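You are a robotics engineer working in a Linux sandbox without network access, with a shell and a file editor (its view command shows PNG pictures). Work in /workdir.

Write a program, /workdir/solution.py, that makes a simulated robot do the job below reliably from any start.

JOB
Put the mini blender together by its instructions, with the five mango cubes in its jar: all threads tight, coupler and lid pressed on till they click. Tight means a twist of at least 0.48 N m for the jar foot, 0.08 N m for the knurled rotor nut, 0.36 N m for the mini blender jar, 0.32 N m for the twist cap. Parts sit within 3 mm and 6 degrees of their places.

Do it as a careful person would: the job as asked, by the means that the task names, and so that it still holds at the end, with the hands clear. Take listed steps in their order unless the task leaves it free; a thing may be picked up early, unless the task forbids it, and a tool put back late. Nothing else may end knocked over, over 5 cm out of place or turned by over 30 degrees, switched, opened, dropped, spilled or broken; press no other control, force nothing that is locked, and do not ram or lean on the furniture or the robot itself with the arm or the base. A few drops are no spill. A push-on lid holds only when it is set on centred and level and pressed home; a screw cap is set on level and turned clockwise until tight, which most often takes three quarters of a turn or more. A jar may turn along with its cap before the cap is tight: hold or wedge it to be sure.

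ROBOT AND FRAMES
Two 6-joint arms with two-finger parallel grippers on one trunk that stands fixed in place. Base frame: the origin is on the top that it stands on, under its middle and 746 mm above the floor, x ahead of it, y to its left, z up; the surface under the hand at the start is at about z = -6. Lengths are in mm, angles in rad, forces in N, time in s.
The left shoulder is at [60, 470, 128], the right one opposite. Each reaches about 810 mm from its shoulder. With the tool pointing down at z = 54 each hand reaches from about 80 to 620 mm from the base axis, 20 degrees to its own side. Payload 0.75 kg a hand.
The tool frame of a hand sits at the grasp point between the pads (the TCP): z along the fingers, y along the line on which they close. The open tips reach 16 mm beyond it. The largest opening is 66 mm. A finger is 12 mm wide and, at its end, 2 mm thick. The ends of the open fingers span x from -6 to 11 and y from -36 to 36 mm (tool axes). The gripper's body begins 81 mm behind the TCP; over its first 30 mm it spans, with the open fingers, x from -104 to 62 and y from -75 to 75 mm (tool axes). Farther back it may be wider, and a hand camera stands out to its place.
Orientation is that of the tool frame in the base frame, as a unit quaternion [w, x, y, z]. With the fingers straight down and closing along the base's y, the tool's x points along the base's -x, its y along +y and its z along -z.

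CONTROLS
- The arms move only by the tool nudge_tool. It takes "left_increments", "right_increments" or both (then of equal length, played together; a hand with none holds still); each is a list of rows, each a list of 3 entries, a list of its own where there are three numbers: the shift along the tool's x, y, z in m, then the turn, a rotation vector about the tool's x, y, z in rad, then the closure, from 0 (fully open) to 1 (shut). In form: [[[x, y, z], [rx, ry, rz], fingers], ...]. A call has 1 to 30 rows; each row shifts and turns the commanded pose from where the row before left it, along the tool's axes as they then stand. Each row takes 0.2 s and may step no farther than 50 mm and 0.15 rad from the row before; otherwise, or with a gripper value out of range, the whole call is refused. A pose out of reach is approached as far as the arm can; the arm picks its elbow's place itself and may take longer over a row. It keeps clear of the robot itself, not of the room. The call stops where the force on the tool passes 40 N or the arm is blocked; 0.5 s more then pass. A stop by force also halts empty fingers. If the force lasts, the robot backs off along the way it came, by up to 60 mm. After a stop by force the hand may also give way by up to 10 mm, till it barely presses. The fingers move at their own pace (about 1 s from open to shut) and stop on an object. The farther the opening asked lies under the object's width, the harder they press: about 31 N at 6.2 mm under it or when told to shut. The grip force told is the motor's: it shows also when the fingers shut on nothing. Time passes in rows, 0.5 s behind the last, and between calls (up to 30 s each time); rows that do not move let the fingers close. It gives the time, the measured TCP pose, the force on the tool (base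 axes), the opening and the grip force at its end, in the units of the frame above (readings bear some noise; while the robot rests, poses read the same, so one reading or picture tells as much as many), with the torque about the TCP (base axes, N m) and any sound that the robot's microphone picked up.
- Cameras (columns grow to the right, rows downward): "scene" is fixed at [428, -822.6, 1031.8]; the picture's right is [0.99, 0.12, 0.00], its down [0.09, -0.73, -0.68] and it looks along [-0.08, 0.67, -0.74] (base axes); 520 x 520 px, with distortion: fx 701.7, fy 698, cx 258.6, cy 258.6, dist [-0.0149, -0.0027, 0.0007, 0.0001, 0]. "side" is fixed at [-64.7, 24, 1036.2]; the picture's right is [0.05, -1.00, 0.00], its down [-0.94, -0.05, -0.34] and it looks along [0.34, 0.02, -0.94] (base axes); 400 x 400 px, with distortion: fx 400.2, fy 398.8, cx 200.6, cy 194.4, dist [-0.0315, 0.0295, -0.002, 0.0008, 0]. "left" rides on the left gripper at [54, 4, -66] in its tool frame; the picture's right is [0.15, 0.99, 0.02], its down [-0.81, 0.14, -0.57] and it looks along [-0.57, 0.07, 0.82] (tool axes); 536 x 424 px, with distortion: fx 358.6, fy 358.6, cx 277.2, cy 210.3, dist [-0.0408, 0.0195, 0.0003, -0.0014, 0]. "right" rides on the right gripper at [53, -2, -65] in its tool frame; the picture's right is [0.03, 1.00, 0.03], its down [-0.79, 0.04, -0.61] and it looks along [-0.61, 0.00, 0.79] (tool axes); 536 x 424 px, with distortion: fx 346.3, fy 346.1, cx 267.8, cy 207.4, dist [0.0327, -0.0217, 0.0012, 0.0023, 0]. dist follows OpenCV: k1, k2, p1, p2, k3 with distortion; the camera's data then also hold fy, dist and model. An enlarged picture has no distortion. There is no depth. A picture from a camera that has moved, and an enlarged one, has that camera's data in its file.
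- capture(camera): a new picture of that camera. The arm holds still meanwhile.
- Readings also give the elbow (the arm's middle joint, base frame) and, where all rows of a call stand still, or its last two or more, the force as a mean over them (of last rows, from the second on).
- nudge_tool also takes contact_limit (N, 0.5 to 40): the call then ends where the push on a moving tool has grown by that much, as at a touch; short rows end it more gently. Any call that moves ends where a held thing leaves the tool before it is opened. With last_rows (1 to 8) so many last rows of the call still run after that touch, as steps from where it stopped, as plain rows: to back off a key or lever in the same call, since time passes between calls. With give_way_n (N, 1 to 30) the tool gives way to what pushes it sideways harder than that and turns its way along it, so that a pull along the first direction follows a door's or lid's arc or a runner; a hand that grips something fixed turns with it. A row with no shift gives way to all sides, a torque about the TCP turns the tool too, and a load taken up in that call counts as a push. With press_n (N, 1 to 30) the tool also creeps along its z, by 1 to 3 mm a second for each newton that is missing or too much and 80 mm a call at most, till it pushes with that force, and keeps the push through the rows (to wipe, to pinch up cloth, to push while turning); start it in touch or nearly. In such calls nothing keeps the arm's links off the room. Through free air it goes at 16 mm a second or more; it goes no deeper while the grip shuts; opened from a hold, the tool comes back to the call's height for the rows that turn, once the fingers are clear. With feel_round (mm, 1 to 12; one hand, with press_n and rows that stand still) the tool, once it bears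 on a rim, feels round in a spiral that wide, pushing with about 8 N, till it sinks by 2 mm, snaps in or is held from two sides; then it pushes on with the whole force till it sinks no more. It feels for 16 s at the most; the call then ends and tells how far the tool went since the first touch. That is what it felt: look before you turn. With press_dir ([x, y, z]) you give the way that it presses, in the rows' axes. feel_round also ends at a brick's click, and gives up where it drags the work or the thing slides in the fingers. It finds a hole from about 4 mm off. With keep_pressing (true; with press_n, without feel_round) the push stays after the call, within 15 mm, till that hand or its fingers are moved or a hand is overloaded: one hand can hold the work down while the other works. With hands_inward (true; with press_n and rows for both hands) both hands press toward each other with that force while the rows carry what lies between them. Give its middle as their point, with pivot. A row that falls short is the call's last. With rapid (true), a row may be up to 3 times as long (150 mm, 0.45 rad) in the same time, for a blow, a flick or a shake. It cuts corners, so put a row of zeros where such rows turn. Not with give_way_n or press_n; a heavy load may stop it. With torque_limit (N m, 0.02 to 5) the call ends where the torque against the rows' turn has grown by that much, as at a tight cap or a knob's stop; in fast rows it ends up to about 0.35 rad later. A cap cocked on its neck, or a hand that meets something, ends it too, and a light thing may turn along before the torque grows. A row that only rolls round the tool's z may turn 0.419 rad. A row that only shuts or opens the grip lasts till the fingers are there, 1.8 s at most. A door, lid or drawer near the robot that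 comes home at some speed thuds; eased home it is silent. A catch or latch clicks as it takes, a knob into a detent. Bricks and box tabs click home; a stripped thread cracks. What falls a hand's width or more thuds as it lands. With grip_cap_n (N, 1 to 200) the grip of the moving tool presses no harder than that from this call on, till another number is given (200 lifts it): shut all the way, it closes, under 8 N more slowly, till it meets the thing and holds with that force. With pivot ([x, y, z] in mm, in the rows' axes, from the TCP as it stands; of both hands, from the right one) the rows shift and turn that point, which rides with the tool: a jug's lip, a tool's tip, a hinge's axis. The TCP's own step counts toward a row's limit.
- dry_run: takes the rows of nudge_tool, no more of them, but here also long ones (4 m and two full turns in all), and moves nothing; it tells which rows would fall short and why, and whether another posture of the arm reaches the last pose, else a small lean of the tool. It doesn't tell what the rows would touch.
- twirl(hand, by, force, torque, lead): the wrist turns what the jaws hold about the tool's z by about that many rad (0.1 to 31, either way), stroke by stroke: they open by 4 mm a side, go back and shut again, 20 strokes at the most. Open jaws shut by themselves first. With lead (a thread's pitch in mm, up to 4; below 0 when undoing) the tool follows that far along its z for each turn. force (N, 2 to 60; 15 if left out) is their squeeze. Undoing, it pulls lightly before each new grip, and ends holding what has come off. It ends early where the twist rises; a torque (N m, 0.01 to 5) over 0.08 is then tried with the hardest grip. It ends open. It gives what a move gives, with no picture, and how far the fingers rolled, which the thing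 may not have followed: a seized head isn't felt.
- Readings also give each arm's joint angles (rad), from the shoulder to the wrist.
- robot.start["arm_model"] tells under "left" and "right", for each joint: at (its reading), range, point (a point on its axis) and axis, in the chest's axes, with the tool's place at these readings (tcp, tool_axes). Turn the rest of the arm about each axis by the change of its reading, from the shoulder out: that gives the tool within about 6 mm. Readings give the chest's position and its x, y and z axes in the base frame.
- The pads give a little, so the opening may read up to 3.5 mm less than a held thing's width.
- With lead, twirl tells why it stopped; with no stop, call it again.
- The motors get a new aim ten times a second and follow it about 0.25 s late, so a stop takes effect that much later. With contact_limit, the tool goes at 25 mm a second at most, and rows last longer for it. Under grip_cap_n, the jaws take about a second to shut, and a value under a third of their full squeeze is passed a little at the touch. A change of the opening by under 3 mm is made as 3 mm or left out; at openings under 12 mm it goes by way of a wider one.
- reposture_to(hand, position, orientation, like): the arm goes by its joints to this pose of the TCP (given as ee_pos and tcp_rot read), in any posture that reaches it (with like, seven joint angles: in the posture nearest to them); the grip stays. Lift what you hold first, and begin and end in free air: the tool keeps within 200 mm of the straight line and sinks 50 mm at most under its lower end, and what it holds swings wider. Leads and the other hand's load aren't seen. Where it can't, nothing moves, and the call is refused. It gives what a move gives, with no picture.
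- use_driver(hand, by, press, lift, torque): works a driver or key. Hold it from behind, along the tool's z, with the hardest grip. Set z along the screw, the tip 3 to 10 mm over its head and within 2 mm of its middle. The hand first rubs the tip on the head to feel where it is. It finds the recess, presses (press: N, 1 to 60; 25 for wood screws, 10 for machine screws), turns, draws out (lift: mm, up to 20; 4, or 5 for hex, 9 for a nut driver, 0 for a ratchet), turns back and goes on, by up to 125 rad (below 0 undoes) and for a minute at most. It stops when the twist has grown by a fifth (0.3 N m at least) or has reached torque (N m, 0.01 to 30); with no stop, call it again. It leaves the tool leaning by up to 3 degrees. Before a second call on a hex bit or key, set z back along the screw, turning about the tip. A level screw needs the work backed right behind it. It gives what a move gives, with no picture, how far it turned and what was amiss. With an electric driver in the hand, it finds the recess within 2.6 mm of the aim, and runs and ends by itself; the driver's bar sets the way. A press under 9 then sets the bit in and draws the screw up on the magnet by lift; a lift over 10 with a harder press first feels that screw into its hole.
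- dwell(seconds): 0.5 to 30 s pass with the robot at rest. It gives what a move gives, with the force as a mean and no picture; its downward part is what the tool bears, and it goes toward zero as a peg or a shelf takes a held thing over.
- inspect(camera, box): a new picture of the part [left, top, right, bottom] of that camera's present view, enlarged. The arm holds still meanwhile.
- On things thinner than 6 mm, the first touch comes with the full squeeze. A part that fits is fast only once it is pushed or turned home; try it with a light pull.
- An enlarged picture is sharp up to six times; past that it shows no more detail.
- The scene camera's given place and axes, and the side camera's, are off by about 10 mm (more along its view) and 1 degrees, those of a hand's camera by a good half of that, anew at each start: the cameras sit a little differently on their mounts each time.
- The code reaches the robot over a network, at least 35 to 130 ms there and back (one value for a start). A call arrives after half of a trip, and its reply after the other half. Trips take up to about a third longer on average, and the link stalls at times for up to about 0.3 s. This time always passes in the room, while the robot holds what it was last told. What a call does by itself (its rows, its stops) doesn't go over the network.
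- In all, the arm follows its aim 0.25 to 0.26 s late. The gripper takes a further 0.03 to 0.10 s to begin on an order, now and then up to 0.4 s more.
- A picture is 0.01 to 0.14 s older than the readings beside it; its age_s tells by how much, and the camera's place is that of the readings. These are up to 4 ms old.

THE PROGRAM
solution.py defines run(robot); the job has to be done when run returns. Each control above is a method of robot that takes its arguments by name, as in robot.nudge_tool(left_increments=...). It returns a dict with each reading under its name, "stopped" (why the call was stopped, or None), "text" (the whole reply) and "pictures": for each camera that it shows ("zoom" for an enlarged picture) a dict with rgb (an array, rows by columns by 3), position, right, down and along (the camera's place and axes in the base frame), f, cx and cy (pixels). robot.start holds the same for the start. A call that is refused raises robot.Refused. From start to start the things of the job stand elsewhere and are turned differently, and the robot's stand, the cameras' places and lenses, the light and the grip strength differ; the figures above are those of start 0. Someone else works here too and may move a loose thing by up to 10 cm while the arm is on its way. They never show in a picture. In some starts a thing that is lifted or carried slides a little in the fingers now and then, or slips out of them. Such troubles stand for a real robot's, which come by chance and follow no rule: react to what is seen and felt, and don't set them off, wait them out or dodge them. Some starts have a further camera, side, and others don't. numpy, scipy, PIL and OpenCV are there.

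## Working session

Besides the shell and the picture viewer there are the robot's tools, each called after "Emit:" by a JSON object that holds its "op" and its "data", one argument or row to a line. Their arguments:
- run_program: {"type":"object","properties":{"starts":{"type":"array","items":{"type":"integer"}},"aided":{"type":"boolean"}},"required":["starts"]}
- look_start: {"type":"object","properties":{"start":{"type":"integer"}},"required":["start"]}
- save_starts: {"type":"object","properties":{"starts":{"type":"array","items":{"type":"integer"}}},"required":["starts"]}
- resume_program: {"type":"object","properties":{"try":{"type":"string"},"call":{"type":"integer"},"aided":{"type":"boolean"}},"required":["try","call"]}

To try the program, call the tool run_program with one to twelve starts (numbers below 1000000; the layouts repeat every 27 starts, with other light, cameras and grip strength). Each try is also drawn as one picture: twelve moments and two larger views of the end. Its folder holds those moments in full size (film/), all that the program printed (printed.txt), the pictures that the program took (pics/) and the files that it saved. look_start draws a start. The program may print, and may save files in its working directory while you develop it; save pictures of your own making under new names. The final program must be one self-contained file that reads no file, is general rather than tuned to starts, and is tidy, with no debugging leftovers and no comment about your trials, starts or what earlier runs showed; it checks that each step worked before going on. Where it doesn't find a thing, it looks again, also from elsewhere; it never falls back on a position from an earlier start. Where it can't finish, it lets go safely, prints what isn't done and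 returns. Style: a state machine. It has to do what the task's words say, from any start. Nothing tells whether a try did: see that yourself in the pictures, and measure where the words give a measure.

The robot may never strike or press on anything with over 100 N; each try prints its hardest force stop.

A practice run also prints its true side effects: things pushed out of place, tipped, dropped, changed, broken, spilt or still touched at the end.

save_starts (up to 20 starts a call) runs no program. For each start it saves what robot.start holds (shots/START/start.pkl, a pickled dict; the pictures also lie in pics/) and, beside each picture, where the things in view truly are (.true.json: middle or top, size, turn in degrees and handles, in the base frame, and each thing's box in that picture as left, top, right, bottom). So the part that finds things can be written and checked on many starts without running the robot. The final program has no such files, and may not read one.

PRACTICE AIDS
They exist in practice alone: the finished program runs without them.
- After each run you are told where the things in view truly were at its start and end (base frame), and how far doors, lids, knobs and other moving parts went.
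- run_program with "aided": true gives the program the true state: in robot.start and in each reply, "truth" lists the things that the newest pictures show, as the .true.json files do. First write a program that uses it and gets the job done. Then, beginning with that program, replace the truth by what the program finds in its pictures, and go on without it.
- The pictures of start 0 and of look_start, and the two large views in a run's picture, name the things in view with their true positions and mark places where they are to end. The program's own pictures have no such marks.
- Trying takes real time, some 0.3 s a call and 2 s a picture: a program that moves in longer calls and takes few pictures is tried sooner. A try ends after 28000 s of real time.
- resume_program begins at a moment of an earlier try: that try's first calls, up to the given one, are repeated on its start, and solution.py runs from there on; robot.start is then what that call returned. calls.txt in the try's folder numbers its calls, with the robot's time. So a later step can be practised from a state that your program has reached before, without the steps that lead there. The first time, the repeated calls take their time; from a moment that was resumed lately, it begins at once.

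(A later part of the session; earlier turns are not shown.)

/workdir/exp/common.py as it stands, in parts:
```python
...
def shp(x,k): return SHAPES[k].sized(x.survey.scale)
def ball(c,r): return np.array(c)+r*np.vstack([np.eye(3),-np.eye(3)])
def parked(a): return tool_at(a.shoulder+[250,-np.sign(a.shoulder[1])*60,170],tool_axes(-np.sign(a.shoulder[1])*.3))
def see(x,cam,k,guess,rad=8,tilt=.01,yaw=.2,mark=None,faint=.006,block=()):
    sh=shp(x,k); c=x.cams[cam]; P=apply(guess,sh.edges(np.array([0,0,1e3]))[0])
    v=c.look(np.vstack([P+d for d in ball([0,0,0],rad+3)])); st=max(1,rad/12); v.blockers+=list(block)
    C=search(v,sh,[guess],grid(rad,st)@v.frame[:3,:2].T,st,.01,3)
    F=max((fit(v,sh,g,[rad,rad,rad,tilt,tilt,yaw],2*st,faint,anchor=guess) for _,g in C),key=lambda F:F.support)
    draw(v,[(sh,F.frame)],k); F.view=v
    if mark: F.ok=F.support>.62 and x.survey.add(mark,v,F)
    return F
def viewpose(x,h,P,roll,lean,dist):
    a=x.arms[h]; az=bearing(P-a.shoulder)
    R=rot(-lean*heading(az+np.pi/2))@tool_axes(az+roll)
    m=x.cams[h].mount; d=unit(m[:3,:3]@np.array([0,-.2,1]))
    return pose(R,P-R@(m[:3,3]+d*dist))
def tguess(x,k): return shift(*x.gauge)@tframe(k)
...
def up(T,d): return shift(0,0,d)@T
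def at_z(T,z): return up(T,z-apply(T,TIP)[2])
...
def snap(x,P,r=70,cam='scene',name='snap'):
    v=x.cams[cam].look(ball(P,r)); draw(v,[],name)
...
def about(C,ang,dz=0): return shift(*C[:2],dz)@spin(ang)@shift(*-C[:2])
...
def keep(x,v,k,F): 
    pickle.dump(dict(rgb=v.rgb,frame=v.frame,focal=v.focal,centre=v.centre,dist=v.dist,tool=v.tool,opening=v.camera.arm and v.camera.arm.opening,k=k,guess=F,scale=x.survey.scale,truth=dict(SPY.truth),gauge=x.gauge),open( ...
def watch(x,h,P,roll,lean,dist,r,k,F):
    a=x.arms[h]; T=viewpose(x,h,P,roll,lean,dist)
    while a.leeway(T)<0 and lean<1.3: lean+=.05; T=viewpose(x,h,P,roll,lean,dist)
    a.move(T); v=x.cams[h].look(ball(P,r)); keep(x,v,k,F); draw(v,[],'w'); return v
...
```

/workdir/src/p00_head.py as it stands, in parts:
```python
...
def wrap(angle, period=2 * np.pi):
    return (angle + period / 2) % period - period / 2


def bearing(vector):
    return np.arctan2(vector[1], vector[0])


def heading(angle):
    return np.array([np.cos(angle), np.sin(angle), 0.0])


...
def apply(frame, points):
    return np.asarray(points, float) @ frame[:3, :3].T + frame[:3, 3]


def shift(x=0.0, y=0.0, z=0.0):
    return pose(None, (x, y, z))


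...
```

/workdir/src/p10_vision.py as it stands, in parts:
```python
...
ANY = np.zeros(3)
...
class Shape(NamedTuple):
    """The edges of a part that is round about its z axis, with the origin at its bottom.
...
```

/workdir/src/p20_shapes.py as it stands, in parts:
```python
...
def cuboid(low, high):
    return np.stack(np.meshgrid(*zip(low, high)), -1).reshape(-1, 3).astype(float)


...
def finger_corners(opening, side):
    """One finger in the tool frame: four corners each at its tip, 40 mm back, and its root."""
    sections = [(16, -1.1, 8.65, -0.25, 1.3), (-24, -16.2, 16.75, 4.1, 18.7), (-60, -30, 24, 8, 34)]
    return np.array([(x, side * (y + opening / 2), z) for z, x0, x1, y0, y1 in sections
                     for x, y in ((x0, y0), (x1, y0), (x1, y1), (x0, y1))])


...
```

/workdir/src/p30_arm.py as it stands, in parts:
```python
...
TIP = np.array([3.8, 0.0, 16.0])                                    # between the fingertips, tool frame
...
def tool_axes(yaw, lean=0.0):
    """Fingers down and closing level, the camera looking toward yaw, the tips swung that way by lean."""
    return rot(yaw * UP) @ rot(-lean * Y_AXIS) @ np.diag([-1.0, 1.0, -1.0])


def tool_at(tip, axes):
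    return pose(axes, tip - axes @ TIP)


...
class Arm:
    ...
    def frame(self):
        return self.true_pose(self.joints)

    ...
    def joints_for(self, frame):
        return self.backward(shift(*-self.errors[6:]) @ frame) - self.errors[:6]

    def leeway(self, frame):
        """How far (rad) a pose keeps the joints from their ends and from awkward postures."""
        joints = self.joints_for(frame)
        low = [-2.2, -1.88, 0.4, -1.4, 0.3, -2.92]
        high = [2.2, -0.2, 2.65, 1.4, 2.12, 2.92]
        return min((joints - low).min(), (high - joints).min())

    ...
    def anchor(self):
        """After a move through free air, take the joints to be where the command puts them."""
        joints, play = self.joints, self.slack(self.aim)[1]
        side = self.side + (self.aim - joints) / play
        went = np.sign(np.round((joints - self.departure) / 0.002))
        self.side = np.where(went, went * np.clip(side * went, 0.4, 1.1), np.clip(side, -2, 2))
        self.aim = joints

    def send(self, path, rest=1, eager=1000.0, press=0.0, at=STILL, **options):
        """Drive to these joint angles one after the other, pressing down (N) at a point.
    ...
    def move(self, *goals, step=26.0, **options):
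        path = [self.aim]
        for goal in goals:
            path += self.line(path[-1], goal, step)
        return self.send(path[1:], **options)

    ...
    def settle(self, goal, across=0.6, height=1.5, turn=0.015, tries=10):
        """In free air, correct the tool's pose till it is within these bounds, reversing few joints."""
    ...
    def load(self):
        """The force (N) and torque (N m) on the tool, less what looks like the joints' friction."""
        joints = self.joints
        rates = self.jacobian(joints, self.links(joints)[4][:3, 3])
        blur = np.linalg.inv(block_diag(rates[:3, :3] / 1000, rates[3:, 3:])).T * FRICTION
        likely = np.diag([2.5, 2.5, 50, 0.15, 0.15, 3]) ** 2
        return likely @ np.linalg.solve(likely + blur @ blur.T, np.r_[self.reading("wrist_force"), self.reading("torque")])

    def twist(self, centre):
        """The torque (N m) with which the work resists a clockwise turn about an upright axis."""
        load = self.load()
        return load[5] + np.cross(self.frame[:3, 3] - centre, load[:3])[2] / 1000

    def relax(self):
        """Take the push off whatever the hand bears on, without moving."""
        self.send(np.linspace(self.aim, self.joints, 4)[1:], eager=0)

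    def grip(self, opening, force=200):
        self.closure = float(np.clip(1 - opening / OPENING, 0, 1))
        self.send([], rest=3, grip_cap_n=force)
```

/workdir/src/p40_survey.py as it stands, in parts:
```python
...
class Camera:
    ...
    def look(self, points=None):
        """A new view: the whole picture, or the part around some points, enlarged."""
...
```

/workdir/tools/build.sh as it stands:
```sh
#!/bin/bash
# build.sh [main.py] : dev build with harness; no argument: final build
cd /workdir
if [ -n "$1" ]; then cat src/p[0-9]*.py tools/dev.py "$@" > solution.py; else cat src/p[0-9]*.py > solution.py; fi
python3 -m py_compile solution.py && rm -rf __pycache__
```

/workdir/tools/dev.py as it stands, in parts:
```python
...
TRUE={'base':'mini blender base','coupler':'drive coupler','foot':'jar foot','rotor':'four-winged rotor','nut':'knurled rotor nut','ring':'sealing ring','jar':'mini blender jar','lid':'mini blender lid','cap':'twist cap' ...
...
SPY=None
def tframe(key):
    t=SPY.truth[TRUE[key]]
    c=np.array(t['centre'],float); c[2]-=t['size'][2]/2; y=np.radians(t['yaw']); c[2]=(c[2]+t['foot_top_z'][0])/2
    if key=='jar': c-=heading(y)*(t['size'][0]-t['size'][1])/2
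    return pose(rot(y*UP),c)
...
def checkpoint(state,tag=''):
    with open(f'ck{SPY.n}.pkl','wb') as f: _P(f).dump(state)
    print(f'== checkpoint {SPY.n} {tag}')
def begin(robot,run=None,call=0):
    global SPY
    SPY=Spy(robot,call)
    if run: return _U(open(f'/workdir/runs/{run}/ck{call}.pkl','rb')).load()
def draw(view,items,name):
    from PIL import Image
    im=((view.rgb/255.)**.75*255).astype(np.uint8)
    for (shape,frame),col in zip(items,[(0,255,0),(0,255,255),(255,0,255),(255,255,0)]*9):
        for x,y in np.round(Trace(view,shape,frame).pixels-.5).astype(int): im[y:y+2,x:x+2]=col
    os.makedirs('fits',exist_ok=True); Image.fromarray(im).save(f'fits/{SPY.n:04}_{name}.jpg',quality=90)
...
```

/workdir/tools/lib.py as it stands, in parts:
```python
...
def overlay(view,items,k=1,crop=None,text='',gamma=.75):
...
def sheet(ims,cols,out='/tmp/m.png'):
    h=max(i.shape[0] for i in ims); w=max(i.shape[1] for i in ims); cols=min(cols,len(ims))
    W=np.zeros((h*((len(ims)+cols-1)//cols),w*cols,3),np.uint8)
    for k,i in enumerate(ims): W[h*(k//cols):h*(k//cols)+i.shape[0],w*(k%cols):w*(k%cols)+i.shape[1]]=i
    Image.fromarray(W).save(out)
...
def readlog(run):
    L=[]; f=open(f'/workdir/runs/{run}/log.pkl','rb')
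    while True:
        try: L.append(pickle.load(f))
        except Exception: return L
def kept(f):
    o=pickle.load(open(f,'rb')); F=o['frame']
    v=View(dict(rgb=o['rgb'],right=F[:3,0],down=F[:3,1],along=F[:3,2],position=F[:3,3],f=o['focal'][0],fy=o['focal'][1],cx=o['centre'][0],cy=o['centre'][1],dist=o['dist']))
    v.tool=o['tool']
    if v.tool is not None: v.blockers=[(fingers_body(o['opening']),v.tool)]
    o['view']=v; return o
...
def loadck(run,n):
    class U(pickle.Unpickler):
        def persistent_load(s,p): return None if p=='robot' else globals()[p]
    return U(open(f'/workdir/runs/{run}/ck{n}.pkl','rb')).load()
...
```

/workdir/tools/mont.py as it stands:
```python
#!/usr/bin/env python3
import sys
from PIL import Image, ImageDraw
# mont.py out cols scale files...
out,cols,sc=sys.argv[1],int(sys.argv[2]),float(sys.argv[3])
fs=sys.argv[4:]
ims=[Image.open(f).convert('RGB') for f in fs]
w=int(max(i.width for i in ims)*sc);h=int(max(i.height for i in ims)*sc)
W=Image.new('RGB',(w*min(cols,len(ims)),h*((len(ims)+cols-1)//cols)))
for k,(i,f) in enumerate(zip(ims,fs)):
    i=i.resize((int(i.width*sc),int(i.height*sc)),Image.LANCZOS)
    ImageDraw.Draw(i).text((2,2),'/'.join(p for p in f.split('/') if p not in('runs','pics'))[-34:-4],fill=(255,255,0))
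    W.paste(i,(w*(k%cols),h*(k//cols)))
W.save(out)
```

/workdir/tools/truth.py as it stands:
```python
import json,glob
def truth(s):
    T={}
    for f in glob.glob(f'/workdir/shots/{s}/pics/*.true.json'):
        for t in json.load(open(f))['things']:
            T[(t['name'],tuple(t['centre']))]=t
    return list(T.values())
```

```bash
cd /workdir && cat > exp/e26.py <<'E'
def run(robot):
    x=begin(robot,'039_start34',693); s=x.survey.scale; h='right'; a=x.arms[h]; H,T,seat=x.H,x.T,x.seat; x.cams['side'].look(); T=a.frame; C=(T@H)[:3,3]; t=0; az=bearing(C-a.shoulder)
    def st(tag): print(tag,'F',a.load()[:3].round(1),'TW',round(a.twist(C),2),a.opening,[SPY.truth[TRUE[k]]['yaw'] for k in('cap','lid','jar','base')],SPY.truth[TRUE['cap']]['centre'])
    for f in (4,4,4,18,18,18,18,25,25,25,25):
        t+=3; a.move(about(C,-np.radians(t))@T,press=f,at=C); st(f)
    P=a.frame@H; a.relax(); a.grip(a.opening+14); a.anchor(); a.move(up(a.frame,18),step=4); lean=.5
    yaw=bearing(P[:3,0]); yaw=az+.4+wrap(yaw+np.pi/2-az-.4,np.pi); T=tool_at(np.r_[C[:2],P[2,3]+18]+3*heading(yaw),tool_axes(yaw,lean)); print(yaw-az,a.leeway(up(T,18)))
    a.closure=1-60/66; a.move(up(tool_at(apply(T,TIP),tool_axes(az,lean)),18),up(T,18)); a.settle(up(T,15),1); a.move(T,step=5); a.settle(T,tries=3); a.grip(0); a.send([],rest=2); T=a.frame; t=0
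    for f in (10,10,10,10,18,18,18,18,25,25,25,25):
        a.move(about(C,-np.radians(t))@T,press=f,at=C); st(f); t+=3
    a.relax(); a.grip(a.opening+14); a.anchor(); a.move(up(a.frame,18),step=4); a.move(up(a.frame,10)@shift(0,0,-40)); 
    for r,l in((0,.6),(0,1.1)): watch(x,'left',C+[0,0,15],r,l,200,35,'cap',tguess(x,'cap'))
    checkpoint(x,'cap turned')
E
tools/build.sh exp/common.py exp/e26.py
```

```text
(no output)
```

Emit:
{"op": "resume_program", "data": {
  "try": "039_start34",
  "call": 693,
  "aided": true
}}

```text
start 34: the program ran to its end; ended at 1259 s after 45 calls; force stops 0; side effects: none; picture: runs/040_start34/film.png
truly, at the start (base frame, mm): mini blender base middle [294.0, -11.0, 39.0], turned 177.0 degrees; four-winged rotor middle [276.0, 337.0, 2.0], turned 75.0 degrees; sealing ring middle [427.0, 283.0, 20.0], turned 52.0 degrees; mango cube middle [159.0, -295.0, 12.0], turned 159.0 degrees; mango cube middle [176.0, -244.0, 12.0], turned -73.0 degrees; mango cube middle [216.0, -302.0, 12.0], turned 142.0 degrees; mango cube middle [225.0, -244.0, 12.0], turned -2.0 degrees; mango cube middle [54.0, -276.0, 1.0], turned -156.0 degrees; drive coupler middle [250.0, 180.0, 2.0], turned -131.0 degrees; jar foot middle [408.0, 184.0, 19.0], turned -74.0 degrees; knurled rotor nut middle [263.0, 254.0, 2.0], turned -76.0 degrees; mini blender jar middle [354.0, -190.0, 60.0], turned 122.0 degrees; mini blender lid middle [209.0, -168.0, 10.0], turned 120.0 degrees; twist cap middle [342.0, -320.0, 8.0], turned 164.0 degrees; mini blender leaflet middle [547.0, -38.0, 114.0], turned -99.0 degrees; blender jar tray middle [263.0, -228.0, -3.0], turned -95.0 degrees
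truly, at the end (base frame, mm): mini blender base middle [285.0, -12.0, 39.0], turned 103.0 degrees; four-winged rotor middle [285.0, -12.0, 111.0], turned 53.0 degrees; sealing ring middle [284.0, -13.0, 102.0], turned -46.0 degrees; mango cube middle [163.0, -294.0, 12.0], turned 160.0 degrees; mango cube middle [303.0, 1.0, 132.0], turned -134.0 degrees; mango cube middle [218.0, -298.0, 12.0], turned 142.0 degrees; mango cube middle [279.0, 7.0, 114.0], turned -63.0 degrees; mango cube middle [290.0, -32.0, 113.0], turned -139.0 degrees; jar foot middle [285.0, -12.0, 101.0], turned 97.0 degrees; knurled rotor nut middle [285.0, -12.0, 127.0], turned -108.0 degrees; mini blender jar middle [278.0, -30.0, 170.0], turned -110.0 degrees; mini blender lid middle [285.0, -12.0, 241.0], turned 46.0 degrees; twist cap middle [285.0, -12.0, 261.0], turned 141.0 degrees; blender parts tray middle [341.0, 243.0, 4.0], turned -103.0 degrees; mini blender leaflet middle [547.0, -38.0, 114.0], turned -99.0 degrees; blender jar tray middle [263.0, -226.0, -3.0], turned -95.0 degrees
4 F [ 0.7 -0.7  0.6] TW 0.28 7.7 [-157.0, 108.0, -96.0, 115.0] [274.0, -5.0, 261.0]
4 F [ 0.8 -0.5  2.2] TW 0.29 7.8 [-160.0, 105.0, -96.0, 115.0] [274.0, -5.0, 261.0]
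4 F [ 0.6 -0.4  2.4] TW 0.29 7.8 [-162.0, 103.0, -96.0, 115.0] [274.0, -5.0, 261.0]
18 F [ 1.8 -0.6 17.4] TW 0.36 7.8 [-165.0, 100.0, -96.0, 115.0] [274.0, -5.0, 260.0]
18 F [ 1.  -0.7 19.4] TW 0.38 7.8 [-168.0, 97.0, -96.0, 115.0] [274.0, -5.0, 260.0]
18 F [ 2.3 -1.  18.5] TW 0.33 7.9 [-171.0, 94.0, -96.0, 115.0] [274.0, -5.0, 260.0]
18 F [ 1.5 -0.7 16.9] TW 0.35 7.9 [-174.0, 91.0, -96.0, 115.0] [274.0, -5.0, 260.0]
25 F [ 1.4 -0.7 24.4] TW 0.39 7.8 [-177.0, 88.0, -96.0, 115.0] [274.0, -5.0, 260.0]
25 F [ 1.7 -0.8 25.3] TW 0.4 7.8 [180.0, 85.0, -97.0, 115.0] [274.0, -5.0, 260.0]
25 F [ 1.3 -0.6 26.7] TW 0.36 7.8 [177.0, 81.0, -97.0, 115.0] [274.0, -5.0, 260.0]
25 F [ 1.4 -0.4 26.5] TW 0.32 7.9 [173.0, 78.0, -97.0, 115.0] [274.0, -5.0, 260.0]
0.2974455479010447 0.48823739576090586
10 F [-0.3  1.1  6.6] TW 0.04 39.7 [173.0, 78.0, -97.0, 115.0] [273.0, -7.0, 261.0]
10 F [1.1 1.  8.1] TW 0.16 39.7 [171.0, 75.0, -99.0, 113.0] [275.0, -7.0, 261.0]
10 F [1.8 0.6 8.9] TW 0.18 39.7 [167.0, 72.0, -102.0, 110.0] [277.0, -9.0, 261.0]
10 F [1.7 0.4 7.8] TW 0.25 39.7 [164.0, 69.0, -104.0, 108.0] [278.0, -9.0, 261.0]
18 F [ 1.   0.7 15.4] TW 0.19 39.7 [162.0, 67.0, -104.0, 108.0] [276.0, -10.0, 261.0]
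18 F [ 1.6  0.2 15.4] TW 0.24 39.7 [158.0, 63.0, -107.0, 105.0] [279.0, -12.0, 261.0]
18 F [ 2.4 -0.1 15.7] TW 0.27 39.7 [156.0, 61.0, -107.0, 105.0] [279.0, -12.0, 261.0]
18 F [ 1.6 -1.  14.9] TW 0.32 39.7 [153.0, 58.0, -108.0, 105.0] [280.0, -12.0, 261.0]
25 F [ 2.2 -1.4 22.5] TW 0.24 39.7 [150.0, 55.0, -109.0, 103.0] [281.0, -13.0, 261.0]
25 F [ 3.8 -2.2 23. ] TW 0.35 39.7 [147.0, 52.0, -110.0, 103.0] [282.0, -13.0, 261.0]
25 F [ 3.4 -2.1 23. ] TW 0.37 39.7 [145.0, 50.0, -110.0, 103.0] [282.0, -13.0, 261.0]
25 F [ 3.4 -1.9 21.2] TW 0.37 39.8 [142.0, 47.0, -110.0, 103.0] [282.0, -13.0, 261.0]
== checkpoint 738 cap turned
```

```bash
cd /workdir
cat > exp/e27.py <<'E'
def run(robot):
    x=begin(robot,'040_start34',738); s=x.survey.scale; h='right'; a=x.arms[h]; b=x.arms['left']; x.cams['side'].look()
    L=tguess(x,'lid'); a.move(at_z(parked(a),300)); watch(x,'left',L[:3,3]+[0,0,25],0,.6,240,60,'lid',L); F=see(x,'left','lid',L,8,.01,1e-4); L=F.frame; C=L[:3,3]; print(F.support,C-tguess(x,'lid')[:3,3])
    def st(tag): print(tag,'F',a.load()[:3].round(1),'TW',round(a.twist(C),2),round(b.twist(C),2),a.opening,b.opening,[SPY.truth[TRUE[k]]['yaw'] for k in('cap','lid','jar','base')],SPY.truth[TRUE['cap']]['centre'])
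    az=bearing(C-b.shoulder)
    for d in np.arange(0,1,.05):
        yaw=az+np.pi+d; T=tool_at(C+[0,0,22]-5*heading(yaw),tool_axes(yaw,-1.0))
        if b.leeway(T)>0 and b.leeway(T@shift(0,0,-60))>0: break
    print(d,b.joints_for(T)); b.closure=0; b.move(T@shift(0,0,-120),T@shift(0,0,-50)); b.settle(T@shift(0,0,-40),1); v=x.cams['left'].look(ball(C+[0,0,25],50)); keep(x,v,'cap',tguess(x,'cap')); draw(v,[(shp(x,'lid'),L)],'hold'); b.move(T,step=6); b.settle(T,tries=4); b.grip(0); st('held')
    az=bearing(C-a.shoulder); lean=.5
    yaw=bearing(tframe('cap')[:3,0]); yaw=az+wrap(yaw+np.pi/2-az,np.pi); T=tool_at(C+[0,0,20.5+18]+3*heading(yaw),tool_axes(yaw,lean)); print(yaw-az,a.leeway(up(T,18)))
    a.closure=1-60/66; a.move(up(T,18)@shift(0,0,-40),up(T,18)); a.settle(up(T,15),1); a.move(T,step=5); a.settle(T,tries=3); a.grip(0); a.send([],rest=2); T=a.frame; t=0
    snap(x,C+[0,0,60],160,'side'); snap(x,C+[0,0,60],160,'scene','snap2'); checkpoint(x,'both')
    for i in range(14):
        a.move(about(C,-np.radians(t))@T,press=4,at=C); st(t); t+=3
        if a.twist(C)>.8: break
    a.relax(); a.grip(a.opening+14); a.anchor(); a.move(up(a.frame,18),step=4); a.move(up(a.frame,10)@shift(0,0,-40)); b.relax(); b.grip(66); b.move(b.frame@shift(0,0,-50),step=6); st('end')
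    checkpoint(x,'cap turned')
E
tools/build.sh exp/common.py exp/e27.py
```

```text
(no output)
```

Emit:
{"op": "resume_program", "data": {
  "try": "040_start34",
  "call": 738,
  "aided": true
}}

```text
start 34: the program ran to its end; ended at 1332 s after 46 calls; force stops 0; side effects: none; picture: runs/041_start34/film.png
truly, at the start (base frame, mm): mini blender base middle [294.0, -11.0, 39.0], turned 177.0 degrees; four-winged rotor middle [276.0, 337.0, 2.0], turned 75.0 degrees; sealing ring middle [427.0, 283.0, 20.0], turned 52.0 degrees; mango cube middle [159.0, -295.0, 12.0], turned 159.0 degrees; mango cube middle [176.0, -244.0, 12.0], turned -73.0 degrees; mango cube middle [216.0, -302.0, 12.0], turned 142.0 degrees; mango cube middle [225.0, -244.0, 12.0], turned -2.0 degrees; mango cube middle [54.0, -276.0, 1.0], turned -156.0 degrees; drive coupler middle [250.0, 180.0, 2.0], turned -131.0 degrees; jar foot middle [408.0, 184.0, 19.0], turned -74.0 degrees; knurled rotor nut middle [263.0, 254.0, 2.0], turned -76.0 degrees; mini blender jar middle [354.0, -190.0, 60.0], turned 122.0 degrees; mini blender lid middle [209.0, -168.0, 10.0], turned 120.0 degrees; twist cap middle [342.0, -320.0, 8.0], turned 164.0 degrees; mini blender leaflet middle [547.0, -38.0, 114.0], turned -99.0 degrees; blender jar tray middle [263.0, -228.0, -3.0], turned -95.0 degrees
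truly, at the end (base frame, mm): mini blender base middle [285.0, -12.0, 39.0], turned 103.0 degrees; four-winged rotor middle [285.0, -12.0, 111.0], turned 53.0 degrees; sealing ring middle [284.0, -13.0, 102.0], turned -46.0 degrees; mango cube middle [163.0, -294.0, 12.0], turned 160.0 degrees; mango cube middle [303.0, 1.0, 132.0], turned -134.0 degrees; mango cube middle [218.0, -298.0, 12.0], turned 142.0 degrees; mango cube middle [279.0, 8.0, 114.0], turned -63.0 degrees; mango cube middle [290.0, -32.0, 113.0], turned -138.0 degrees; jar foot middle [285.0, -12.0, 101.0], turned 97.0 degrees; knurled rotor nut middle [285.0, -12.0, 127.0], turned -108.0 degrees; mini blender jar middle [278.0, -30.0, 170.0], turned -110.0 degrees; mini blender lid middle [285.0, -12.0, 241.0], turned 46.0 degrees; twist cap middle [285.0, -12.0, 261.0], turned 141.0 degrees; mini blender leaflet middle [547.0, -38.0, 114.0], turned -99.0 degrees; blender parts tray middle [341.0, 243.0, 4.0], turned -103.0 degrees; blender jar tray middle [263.0, -226.0, -3.0], turned -95.0 degrees
0.8170501539228499 [-3.87 -1.   -1.23]
0.1 [-1.16 -1.37  1.6   0.29  0.37  2.72]
held F [0.3 0.7 2.1] TW 0.08 -0.16 53.8 53.0 [141.0, 46.0, -110.0, 103.0] [285.0, -12.0, 261.0]
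-0.21894808117460673 0.5044724558758863
== checkpoint 775 both
0 F [ 6.2 -3.1 16.5] TW -0.03 -0.27 39.7 53.0 [141.0, 46.0, -110.0, 103.0] [284.0, -12.0, 261.0]
3 F [ 5.4 -3.1 14.1] TW 0.86 -0.65 39.7 53.0 [141.0, 46.0, -110.0, 103.0] [284.0, -12.0, 261.0]
end F [-0.6 -0.4  0. ] TW 0.01 -0.12 53.7 66.0 [141.0, 46.0, -110.0, 103.0] [285.0, -12.0, 261.0]
== checkpoint 784 cap turned
```

```bash
cd /workdir && ls runs/041_start34/fits && tools/mont.py /tmp/m.png 3 0.9 $(ls runs/041_start34/fits/* | tail -3) runs/040_start34/fits/*_w.jpg; python3 - <<'E'
exec(open('/workdir/tools/lib.py').read())
for n,name,k,r in readlog('041_start34'):
    if 766<n<780 and 'right_opening' in r: print(n,r['right_ee_pos'],r['right_opening'],r['right_wrist_force'],r['right_torque'],r['right_joint angles'],r['left_wrist_force'],r['left_torque'])
E
```

```text
0743_w.jpg
0744_lid.jpg
0751_hold.jpg
0774_snap.jpg
0775_snap2.jpg
767 [294.9, -21.1, 288.3] 59.4 [4.6, 4.3, 2.2] [0.3, 0.11, 0.13] [1.162, 0.243, 0.0, 1.122, -0.195, 1.351, 0.295] [2.7, -3.9, 1.0] [-0.31, -0.26, -0.07]
768 [295.2, -23.4, 282.4] 59.0 [6.0, 5.7, 11.0] [-0.01, 0.49, 0.15] [1.162, 0.218, 0.0, 1.18, -0.201, 1.302, 0.304] [1.6, -1.8, 0.8] [-0.48, -0.28, -0.17]
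769 [297.8, -23.4, 279.3] 58.9 [3.4, -4.4, 12.4] [0.0, 0.52, 0.13] [1.159, 0.225, 0.0, 1.18, -0.202, 1.302, 0.307] [1.6, -2.1, 0.0] [-0.62, -0.41, -0.1]
770 [298.8, -23.4, 278.2] 58.7 [5.2, -3.9, 12.1] [0.25, 0.52, 0.17] [1.157, 0.227, 0.0, 1.182, -0.204, 1.3, 0.311] [0.6, -1.6, -0.1] [-0.62, -0.42, -0.08]
771 [299.0, -23.8, 277.7] 58.7 [3.7, -11.6, 9.2] [0.59, 0.77, 0.21] [1.157, 0.227, 0.0, 1.182, -0.206, 1.3, 0.312] [0.5, -2.8, 0.0] [-0.63, -0.59, 0.02]
772 [294.5, -19.3, 274.2] 39.7 [7.0, 2.8, 13.2] [0.03, 0.17, -0.15] [1.169, 0.234, 0.0, 1.183, -0.206, 1.295, 0.314] [0.9, -3.4, 1.3] [-0.07, -0.22, -0.03]
773 [294.5, -19.2, 274.2] 39.7 [7.4, 2.2, 12.7] [0.19, 0.1, -0.07] [1.169, 0.234, 0.0, 1.183, -0.206, 1.295, 0.312] [2.1, -3.2, 1.5] [-0.04, -0.17, -0.09]
776 [294.6, -19.1, 274.2] 39.7 [4.9, -7.7, 14.8] [0.04, 0.42, -0.02] [1.169, 0.236, 0.0, 1.183, -0.206, 1.295, 0.312] [1.7, -3.1, 1.9] [-0.28, -0.22, -0.25]
777 [294.2, -19.1, 274.6] 39.7 [2.4, -11.6, 10.7] [0.63, 0.87, 0.96] [1.178, 0.244, 0.0, 1.168, -0.23, 1.316, 0.335] [-0.5, 0.0, 0.8] [-0.73, -0.18, -0.78]
778 [294.3, -18.9, 274.5] 39.7 [0.6, -15.6, 5.0] [0.93, 0.59, 0.62] [1.178, 0.248, 0.0, 1.161, -0.23, 1.323, 0.333] [0.7, 1.0, 0.2] [-0.77, -0.3, -0.68]
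779 [299.5, -22.0, 275.2] 51.9 [6.7, -5.9, 15.6] [0.15, 0.96, 0.6] [1.168, 0.246, 0.0, 1.162, -0.232, 1.321, 0.309] [1.8, -0.3, -0.1] [-0.96, -0.49, -0.5]
```

View /tmp/m.png

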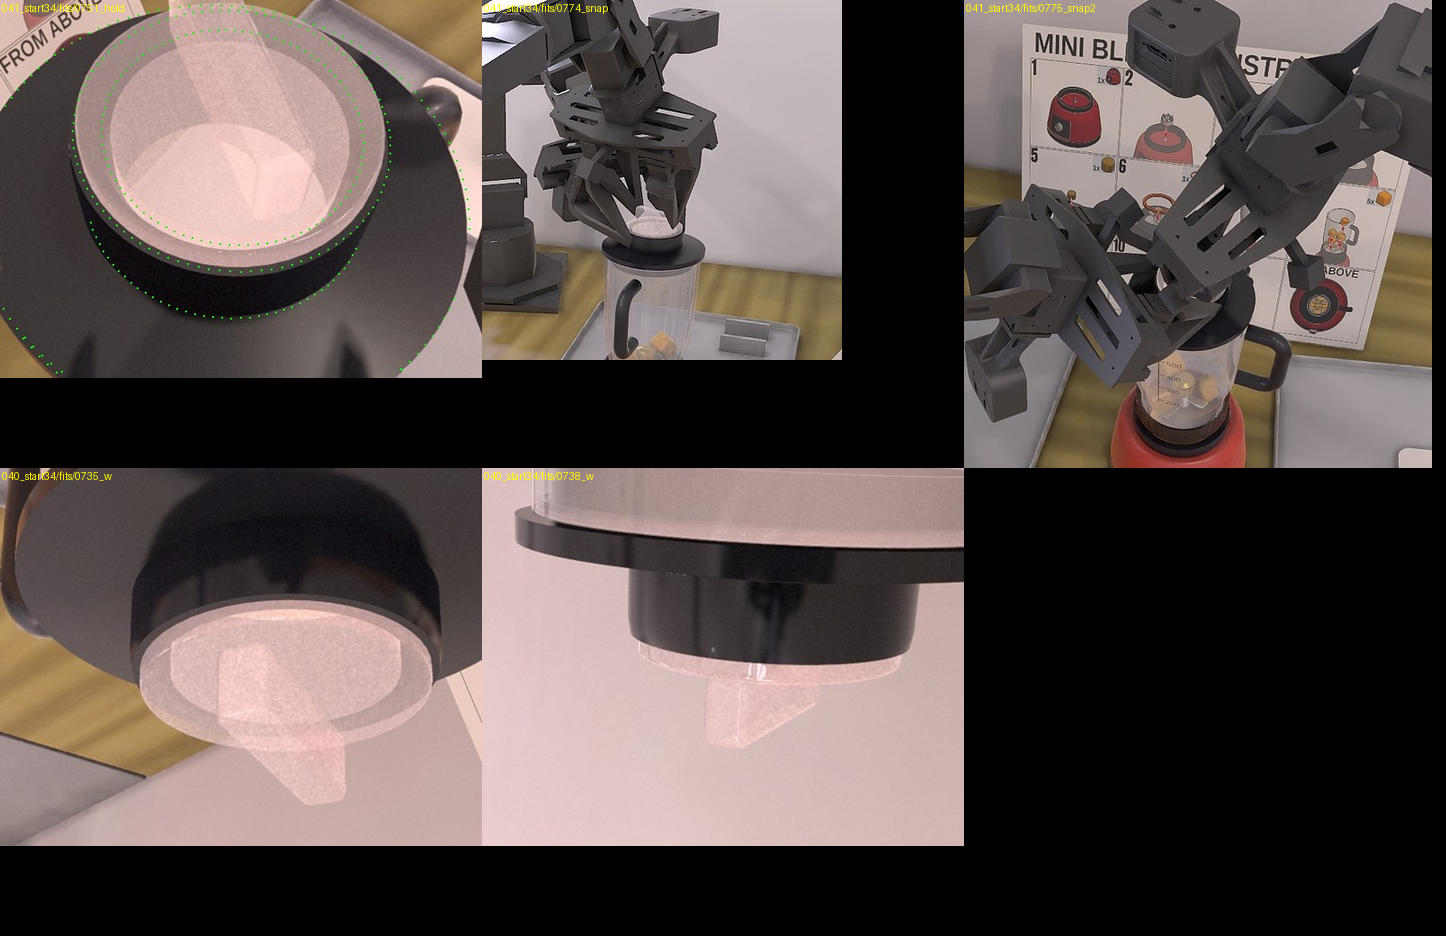

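```bash
cd /workdir
cat > exp/e28.py <<'E'
def run(robot):
    x=begin(robot,'014_start34',48); a=x.arms['right']; b=x.arms['left']; P=np.array([330,-60,300.])
    b.move(viewpose(x,'left',P,0,1.1,330))
    for i,(yaw,lean,o) in enumerate([(.4,0,66),(2.0,0,66),(2.0,0,8),(-1.15,0,8),(.4,.0,8),(2.0,1.0,30)]):
        T=tool_at(P,tool_axes(yaw,lean))@shift(0,0,90); a.closure=1-o/66; print(a.leeway(T)); a.move(T,rest=5)
        v=x.cams['left'].look(ball(P,130)); keep(x,v,str(o),a.frame)
E
tools/build.sh exp/common.py exp/e28.py; python3 - <<'E'
exec(open('/workdir/tools/lib.py').read())
for s in range(40):
    T=truth(s); T=T if isinstance(T,list) else list(T.values())
    T=[u for t in T for u in (t if isinstance(t,list) else [t])]
    print(s,[(t['name'],t['tilt']) for t in T if t['tilt']>2],end='; ')
    if s<27:
        L=[t for t in T if 'leaflet' in t['name']][0]; B=[t for t in T if 'base' in t['name']][0]; print(L['centre'],L['size'],L['yaw'],np.subtract(L['centre'],B['centre'])[:2],{t['name'] for t in T}-{t['name'] for t in T if any(k in t['name'] for k in('blender','rotor','ring','cube','coupler','foot','cap'))})
E
```

```text
0 []; Traceback (most recent call last):
  File "<stdin>", line 7, in <module>
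IndexError: list index out of range
```

Emit:
{"op": "resume_program", "data": {
  "try": "014_start34",
  "call": 48,
  "aided": true
}}

```text
start 34: the program ran to its end; ended at 139 s after 14 calls; force stops 0; side effects: none; picture: runs/042_start34/film.png
truly, at the start (base frame, mm): mini blender base middle [294.0, -11.0, 39.0], turned 177.0 degrees; four-winged rotor middle [276.0, 337.0, 2.0], turned 75.0 degrees; sealing ring middle [427.0, 283.0, 20.0], turned 52.0 degrees; mango cube middle [159.0, -295.0, 12.0], turned 159.0 degrees; mango cube middle [176.0, -244.0, 12.0], turned -73.0 degrees; mango cube middle [216.0, -302.0, 12.0], turned 142.0 degrees; mango cube middle [225.0, -244.0, 12.0], turned -2.0 degrees; mango cube middle [54.0, -276.0, 1.0], turned -156.0 degrees; drive coupler middle [250.0, 180.0, 2.0], turned -131.0 degrees; jar foot middle [408.0, 184.0, 19.0], turned -74.0 degrees; knurled rotor nut middle [263.0, 254.0, 2.0], turned -76.0 degrees; mini blender jar middle [354.0, -190.0, 60.0], turned 122.0 degrees; mini blender lid middle [209.0, -168.0, 10.0], turned 120.0 degrees; twist cap middle [342.0, -320.0, 8.0], turned 164.0 degrees; mini blender leaflet middle [547.0, -38.0, 114.0], turned -99.0 degrees; blender jar tray middle [263.0, -228.0, -3.0], turned -95.0 degrees
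truly, at the end (base frame, mm): mini blender base middle [294.0, -11.0, 39.0], turned 177.0 degrees; four-winged rotor middle [276.0, 337.0, 2.0], turned 75.0 degrees; sealing ring middle [427.0, 283.0, 20.0], turned 52.0 degrees; mango cube middle [159.0, -295.0, 12.0], turned 159.0 degrees; mango cube middle [176.0, -244.0, 12.0], turned -73.0 degrees; mango cube middle [216.0, -302.0, 12.0], turned 142.0 degrees; mango cube middle [225.0, -244.0, 12.0], turned -2.0 degrees; mango cube middle [54.0, -276.0, 1.0], turned -156.0 degrees; drive coupler middle [250.0, 180.0, 2.0], turned -131.0 degrees; jar foot middle [408.0, 184.0, 19.0], turned -74.0 degrees; knurled rotor nut middle [263.0, 254.0, 2.0], turned -76.0 degrees; mini blender jar middle [354.0, -190.0, 60.0], turned 122.0 degrees; mini blender lid middle [209.0, -168.0, 10.0], turned 120.0 degrees; twist cap middle [342.0, -320.0, 8.0], turned 164.0 degrees; mini blender leaflet middle [547.0, -38.0, 114.0], turned -99.0 degrees; blender parts tray middle [341.0, 243.0, 4.0], turned -103.0 degrees
   [49] nudge_tool: stopped in row 13 (left hand): the arm was blocked (upper arm on something outside); the commanded pose is now the measured one {'the left upper arm leant on something, up to 47 N': '', 'hardest press of base, trunk or arm so far': '47 N'}
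0.21608828156952464
   [50] nudge_tool:  {'the left upper arm leant on something, up to 11 N': '', 'hardest press of base, trunk or arm so far': '47 N'}
0.22669872703281357
   [52] nudge_tool:  {'the left upper arm leant on something, up to 4 N': '', 'hardest press of base, trunk or arm so far': '47 N'}
0.22669872703281357
   [54] nudge_tool:  {'hardest press of base, trunk or arm so far': '47 N'}
0.2631121526243999
   [56] nudge_tool:  {'the left upper arm leant on something, up to 4 N': '', 'hardest press of base, trunk or arm so far': '47 N'}
   [57] nudge_tool:  {'hardest press of base, trunk or arm so far': '47 N'}
0.21608828156952464
   [59] nudge_tool:  {'hardest press of base, trunk or arm so far': '47 N'}
0.46677254113495403
   [61] nudge_tool:  {'hardest press of base, trunk or arm so far': '47 N'}
```

```bash
cd /workdir && cat tools/truth.py; python3 - <<'E'
exec(open('/workdir/tools/lib.py').read())
x=loadck('014_start34',48)
for n,name,k,r in readlog('042_start34')[:2]:
    x.link.readings.update(r); print(r['left_joint angles'],r['left_elbow'],x.arms['left'].joints)
ims=[]
for f in sorted(glob.glob('runs/042_start34/view*.pkl')):
    o=kept(f); op=float(o['k']); v=o['view']
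    def box(lo,hi):
        c=cuboid(lo,hi); return [(a,b,ANY) for i,a in enumerate(c) for b in c[:i] if (a!=b).sum()==1]
    L=box((-32,-76,-105),(32,76,-78))+box((-112,-23,-145),(-60,23,-92))+box((44,-11,-82),(66,11,-60))+box((-30,-30,-230),(30,30,-105))
    for s in(1,-1):
        c=finger_corners(op,s); L+=[(c[i],c[i+4],ANY) for i in range(8)]
    ims.append(overlay(v,[(Shape(lines=L),o['guess'])],gamma=.55))
sheet(ims,3)
E
```

```text
import json,glob
def truth(s):
    T={}
    for f in glob.glob(f'/workdir/shots/{s}/pics/*.true.json'):
        for t in json.load(open(f))['things']:
            T[(t['name'],tuple(t['centre']))]=t
    return list(T.values())
[0.953, -0.625, 0.0, 2.058, -0.176, 1.021, 0.283] [-14.0, 574.0, 406.0] [-0.95 -2.    1.86  0.18  1.02 -0.28]
[0.953, -0.625, 0.0, 2.051, -0.162, 1.038, 0.281] [-14.0, 574.0, 406.0] [-0.95 -2.    1.85  0.16  1.04 -0.28]
```

View /tmp/m.png

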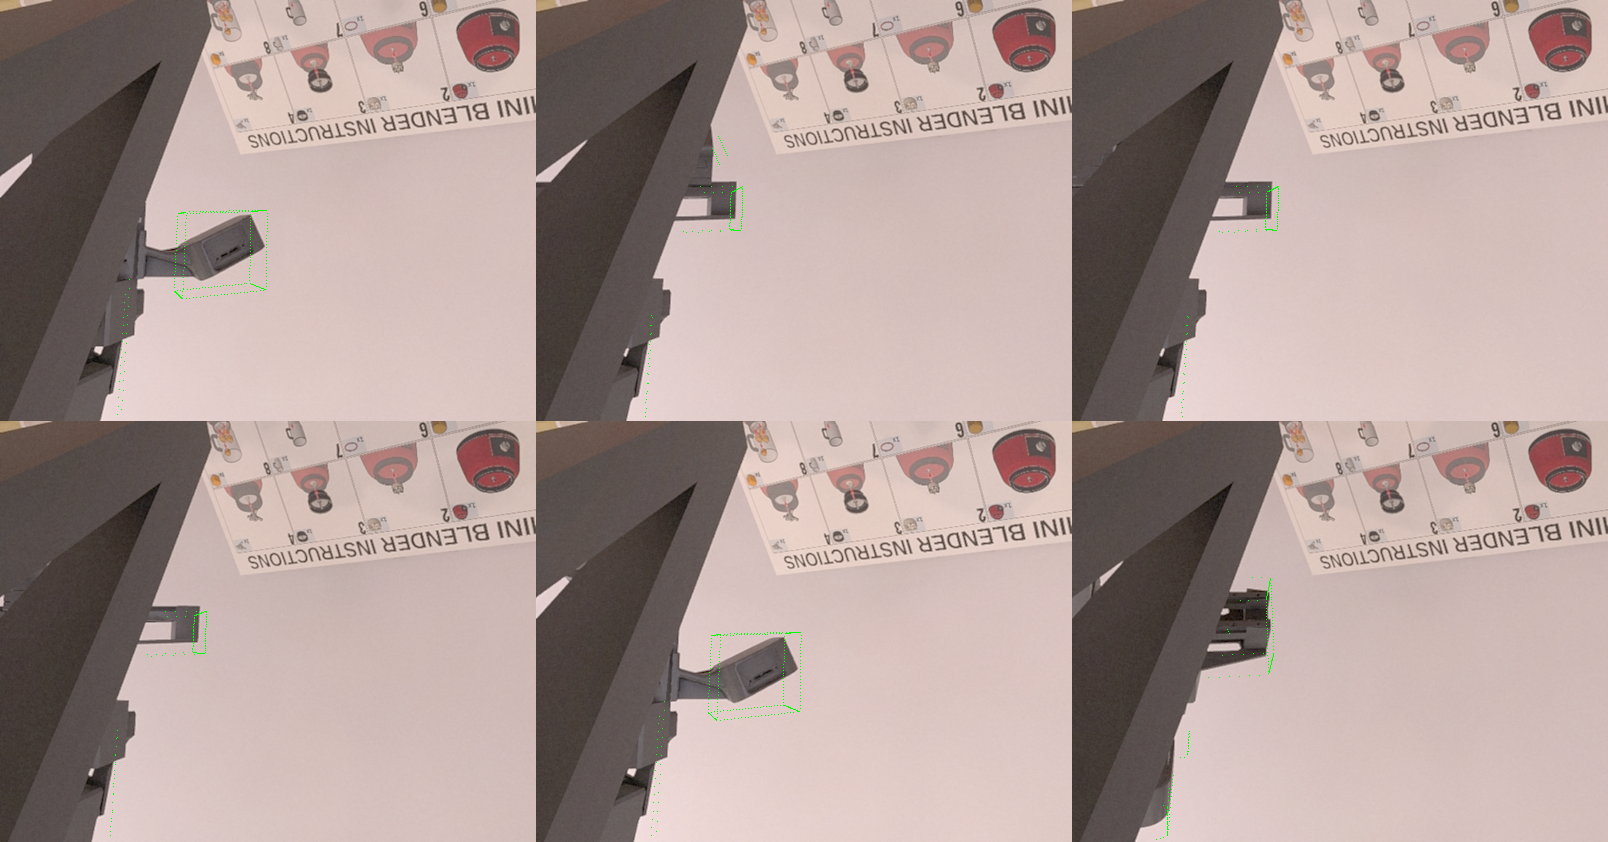

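```bash
cd /workdir && sed -i "s/    b.move(viewpose(x,'left',P,0,1.1,330))/    P=np.array([330,-200,260.]); T=viewpose(x,'left',P,0,.95,300); print(b.joints_for(T)); assert b.leeway(T)>0.1; b.move(T)/" exp/e28.py && tools/build.sh exp/common.py exp/e28.py; python3 - <<'E'
exec(open('/workdir/tools/lib.py').read())
for s in range(40):
    T=truth(s); t=[(t['name'],t['tilt']) for t in T if t['tilt']>2]
    if t: print(s,t)
    if s<27:
        L=[t for t in T+(truth(s+27) if s<13 else []) if 'leaflet' in t['name']]; B=[t for t in T if 'base' in t['name']][0]
        if L: L=L[0]; print(s,L['centre'],L['size'],L['yaw'],np.subtract(L['centre'],B['centre'])[:2],[(t['name'],t['centre']) for t in T if not any(k in t['name'] for k in('blender','rotor','ring','cube','coupler','foot','cap','board'))])
E
```

```text
2 [613.0, -44.0, 133.0] [425.0, 195.0, 269.0] -99.0 [230. -80.] []
4 [586.0, 0.0, 140.0] [451.0, 207.0, 285.0] -95.0 [219. -54.] []
6 [600.0, -73.0, 116.0] [391.0, 180.0, 247.0] -93.0 [ 280. -112.] []
7 [547.0, -38.0, 114.0] [393.0, 180.0, 248.0] -99.0 [253. -27.] []
16 [558.0, -50.0, 129.0] [424.0, 194.0, 268.0] -104.0 [239. -52.] []
```

Emit:
{"op": "resume_program", "data": {
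  "try": "014_start34",
  "call": 48,
  "aided": true
}}

```text
start 34: the program ran to its end; ended at 138 s after 14 calls; force stops 0; side effects: none; picture: runs/043_start34/film.png
truly, at the start (base frame, mm): mini blender base middle [294.0, -11.0, 39.0], turned 177.0 degrees; four-winged rotor middle [276.0, 337.0, 2.0], turned 75.0 degrees; sealing ring middle [427.0, 283.0, 20.0], turned 52.0 degrees; mango cube middle [159.0, -295.0, 12.0], turned 159.0 degrees; mango cube middle [176.0, -244.0, 12.0], turned -73.0 degrees; mango cube middle [216.0, -302.0, 12.0], turned 142.0 degrees; mango cube middle [225.0, -244.0, 12.0], turned -2.0 degrees; mango cube middle [54.0, -276.0, 1.0], turned -156.0 degrees; drive coupler middle [250.0, 180.0, 2.0], turned -131.0 degrees; jar foot middle [408.0, 184.0, 19.0], turned -74.0 degrees; knurled rotor nut middle [263.0, 254.0, 2.0], turned -76.0 degrees; mini blender jar middle [354.0, -190.0, 60.0], turned 122.0 degrees; mini blender lid middle [209.0, -168.0, 10.0], turned 120.0 degrees; twist cap middle [342.0, -320.0, 8.0], turned 164.0 degrees; mini blender leaflet middle [547.0, -38.0, 114.0], turned -99.0 degrees; blender jar tray middle [263.0, -228.0, -3.0], turned -95.0 degrees
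truly, at the end (base frame, mm): mini blender base middle [294.0, -11.0, 39.0], turned 177.0 degrees; four-winged rotor middle [276.0, 337.0, 2.0], turned 75.0 degrees; sealing ring middle [427.0, 283.0, 20.0], turned 52.0 degrees; mango cube middle [159.0, -295.0, 12.0], turned 159.0 degrees; mango cube middle [176.0, -244.0, 12.0], turned -73.0 degrees; mango cube middle [216.0, -302.0, 12.0], turned 142.0 degrees; mango cube middle [225.0, -244.0, 12.0], turned -2.0 degrees; mango cube middle [54.0, -276.0, 1.0], turned -156.0 degrees; drive coupler middle [250.0, 180.0, 2.0], turned -131.0 degrees; jar foot middle [408.0, 184.0, 19.0], turned -74.0 degrees; knurled rotor nut middle [263.0, 254.0, 2.0], turned -76.0 degrees; mini blender jar middle [354.0, -190.0, 60.0], turned 122.0 degrees; mini blender lid middle [209.0, -168.0, 10.0], turned 120.0 degrees; twist cap middle [342.0, -320.0, 8.0], turned 164.0 degrees; blender jar tray middle [263.0, -228.0, -3.0], turned -95.0 degrees; small fruit board middle [211.0, -283.0, -2.0], turned 85.0 degrees
[-1.21 -1.44  1.48 -0.01  0.58 -0.07]
0.6034729702895847
0.5962912684079662
0.5962912684079662
0.5874686116119998
0.6034729702895847
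0.41921214533126017
```

```bash
cd /workdir && cat > /tmp/h.py <<'E'
exec(open('/workdir/tools/lib.py').read())
ims=[]
for f in sorted(glob.glob('runs/043_start34/view*.pkl')):
    o=kept(f); op=float(o['k']); v=o['view']
    def box(lo,hi):
        c=cuboid(lo,hi); return [(a,b,ANY) for i,a in enumerate(c) for b in c[:i] if (a!=b).sum()==1]
    L=box((-32,-76,-105),(32,76,-78))+box((-112,-23,-145),(-60,23,-92))+box((44,-11,-82),(66,11,-60))+box((-30,-30,-230),(30,30,-105))
    for s in(1,-1):
        c=finger_corners(op,s); L+=[(c[i],c[i+4],ANY) for i in range(8)]
    ims.append(overlay(v,[(Shape(lines=L),o['guess'])],gamma=.55))
sheet(ims,3)
E
python3 /tmp/h.py
```

```text
(no output)
```

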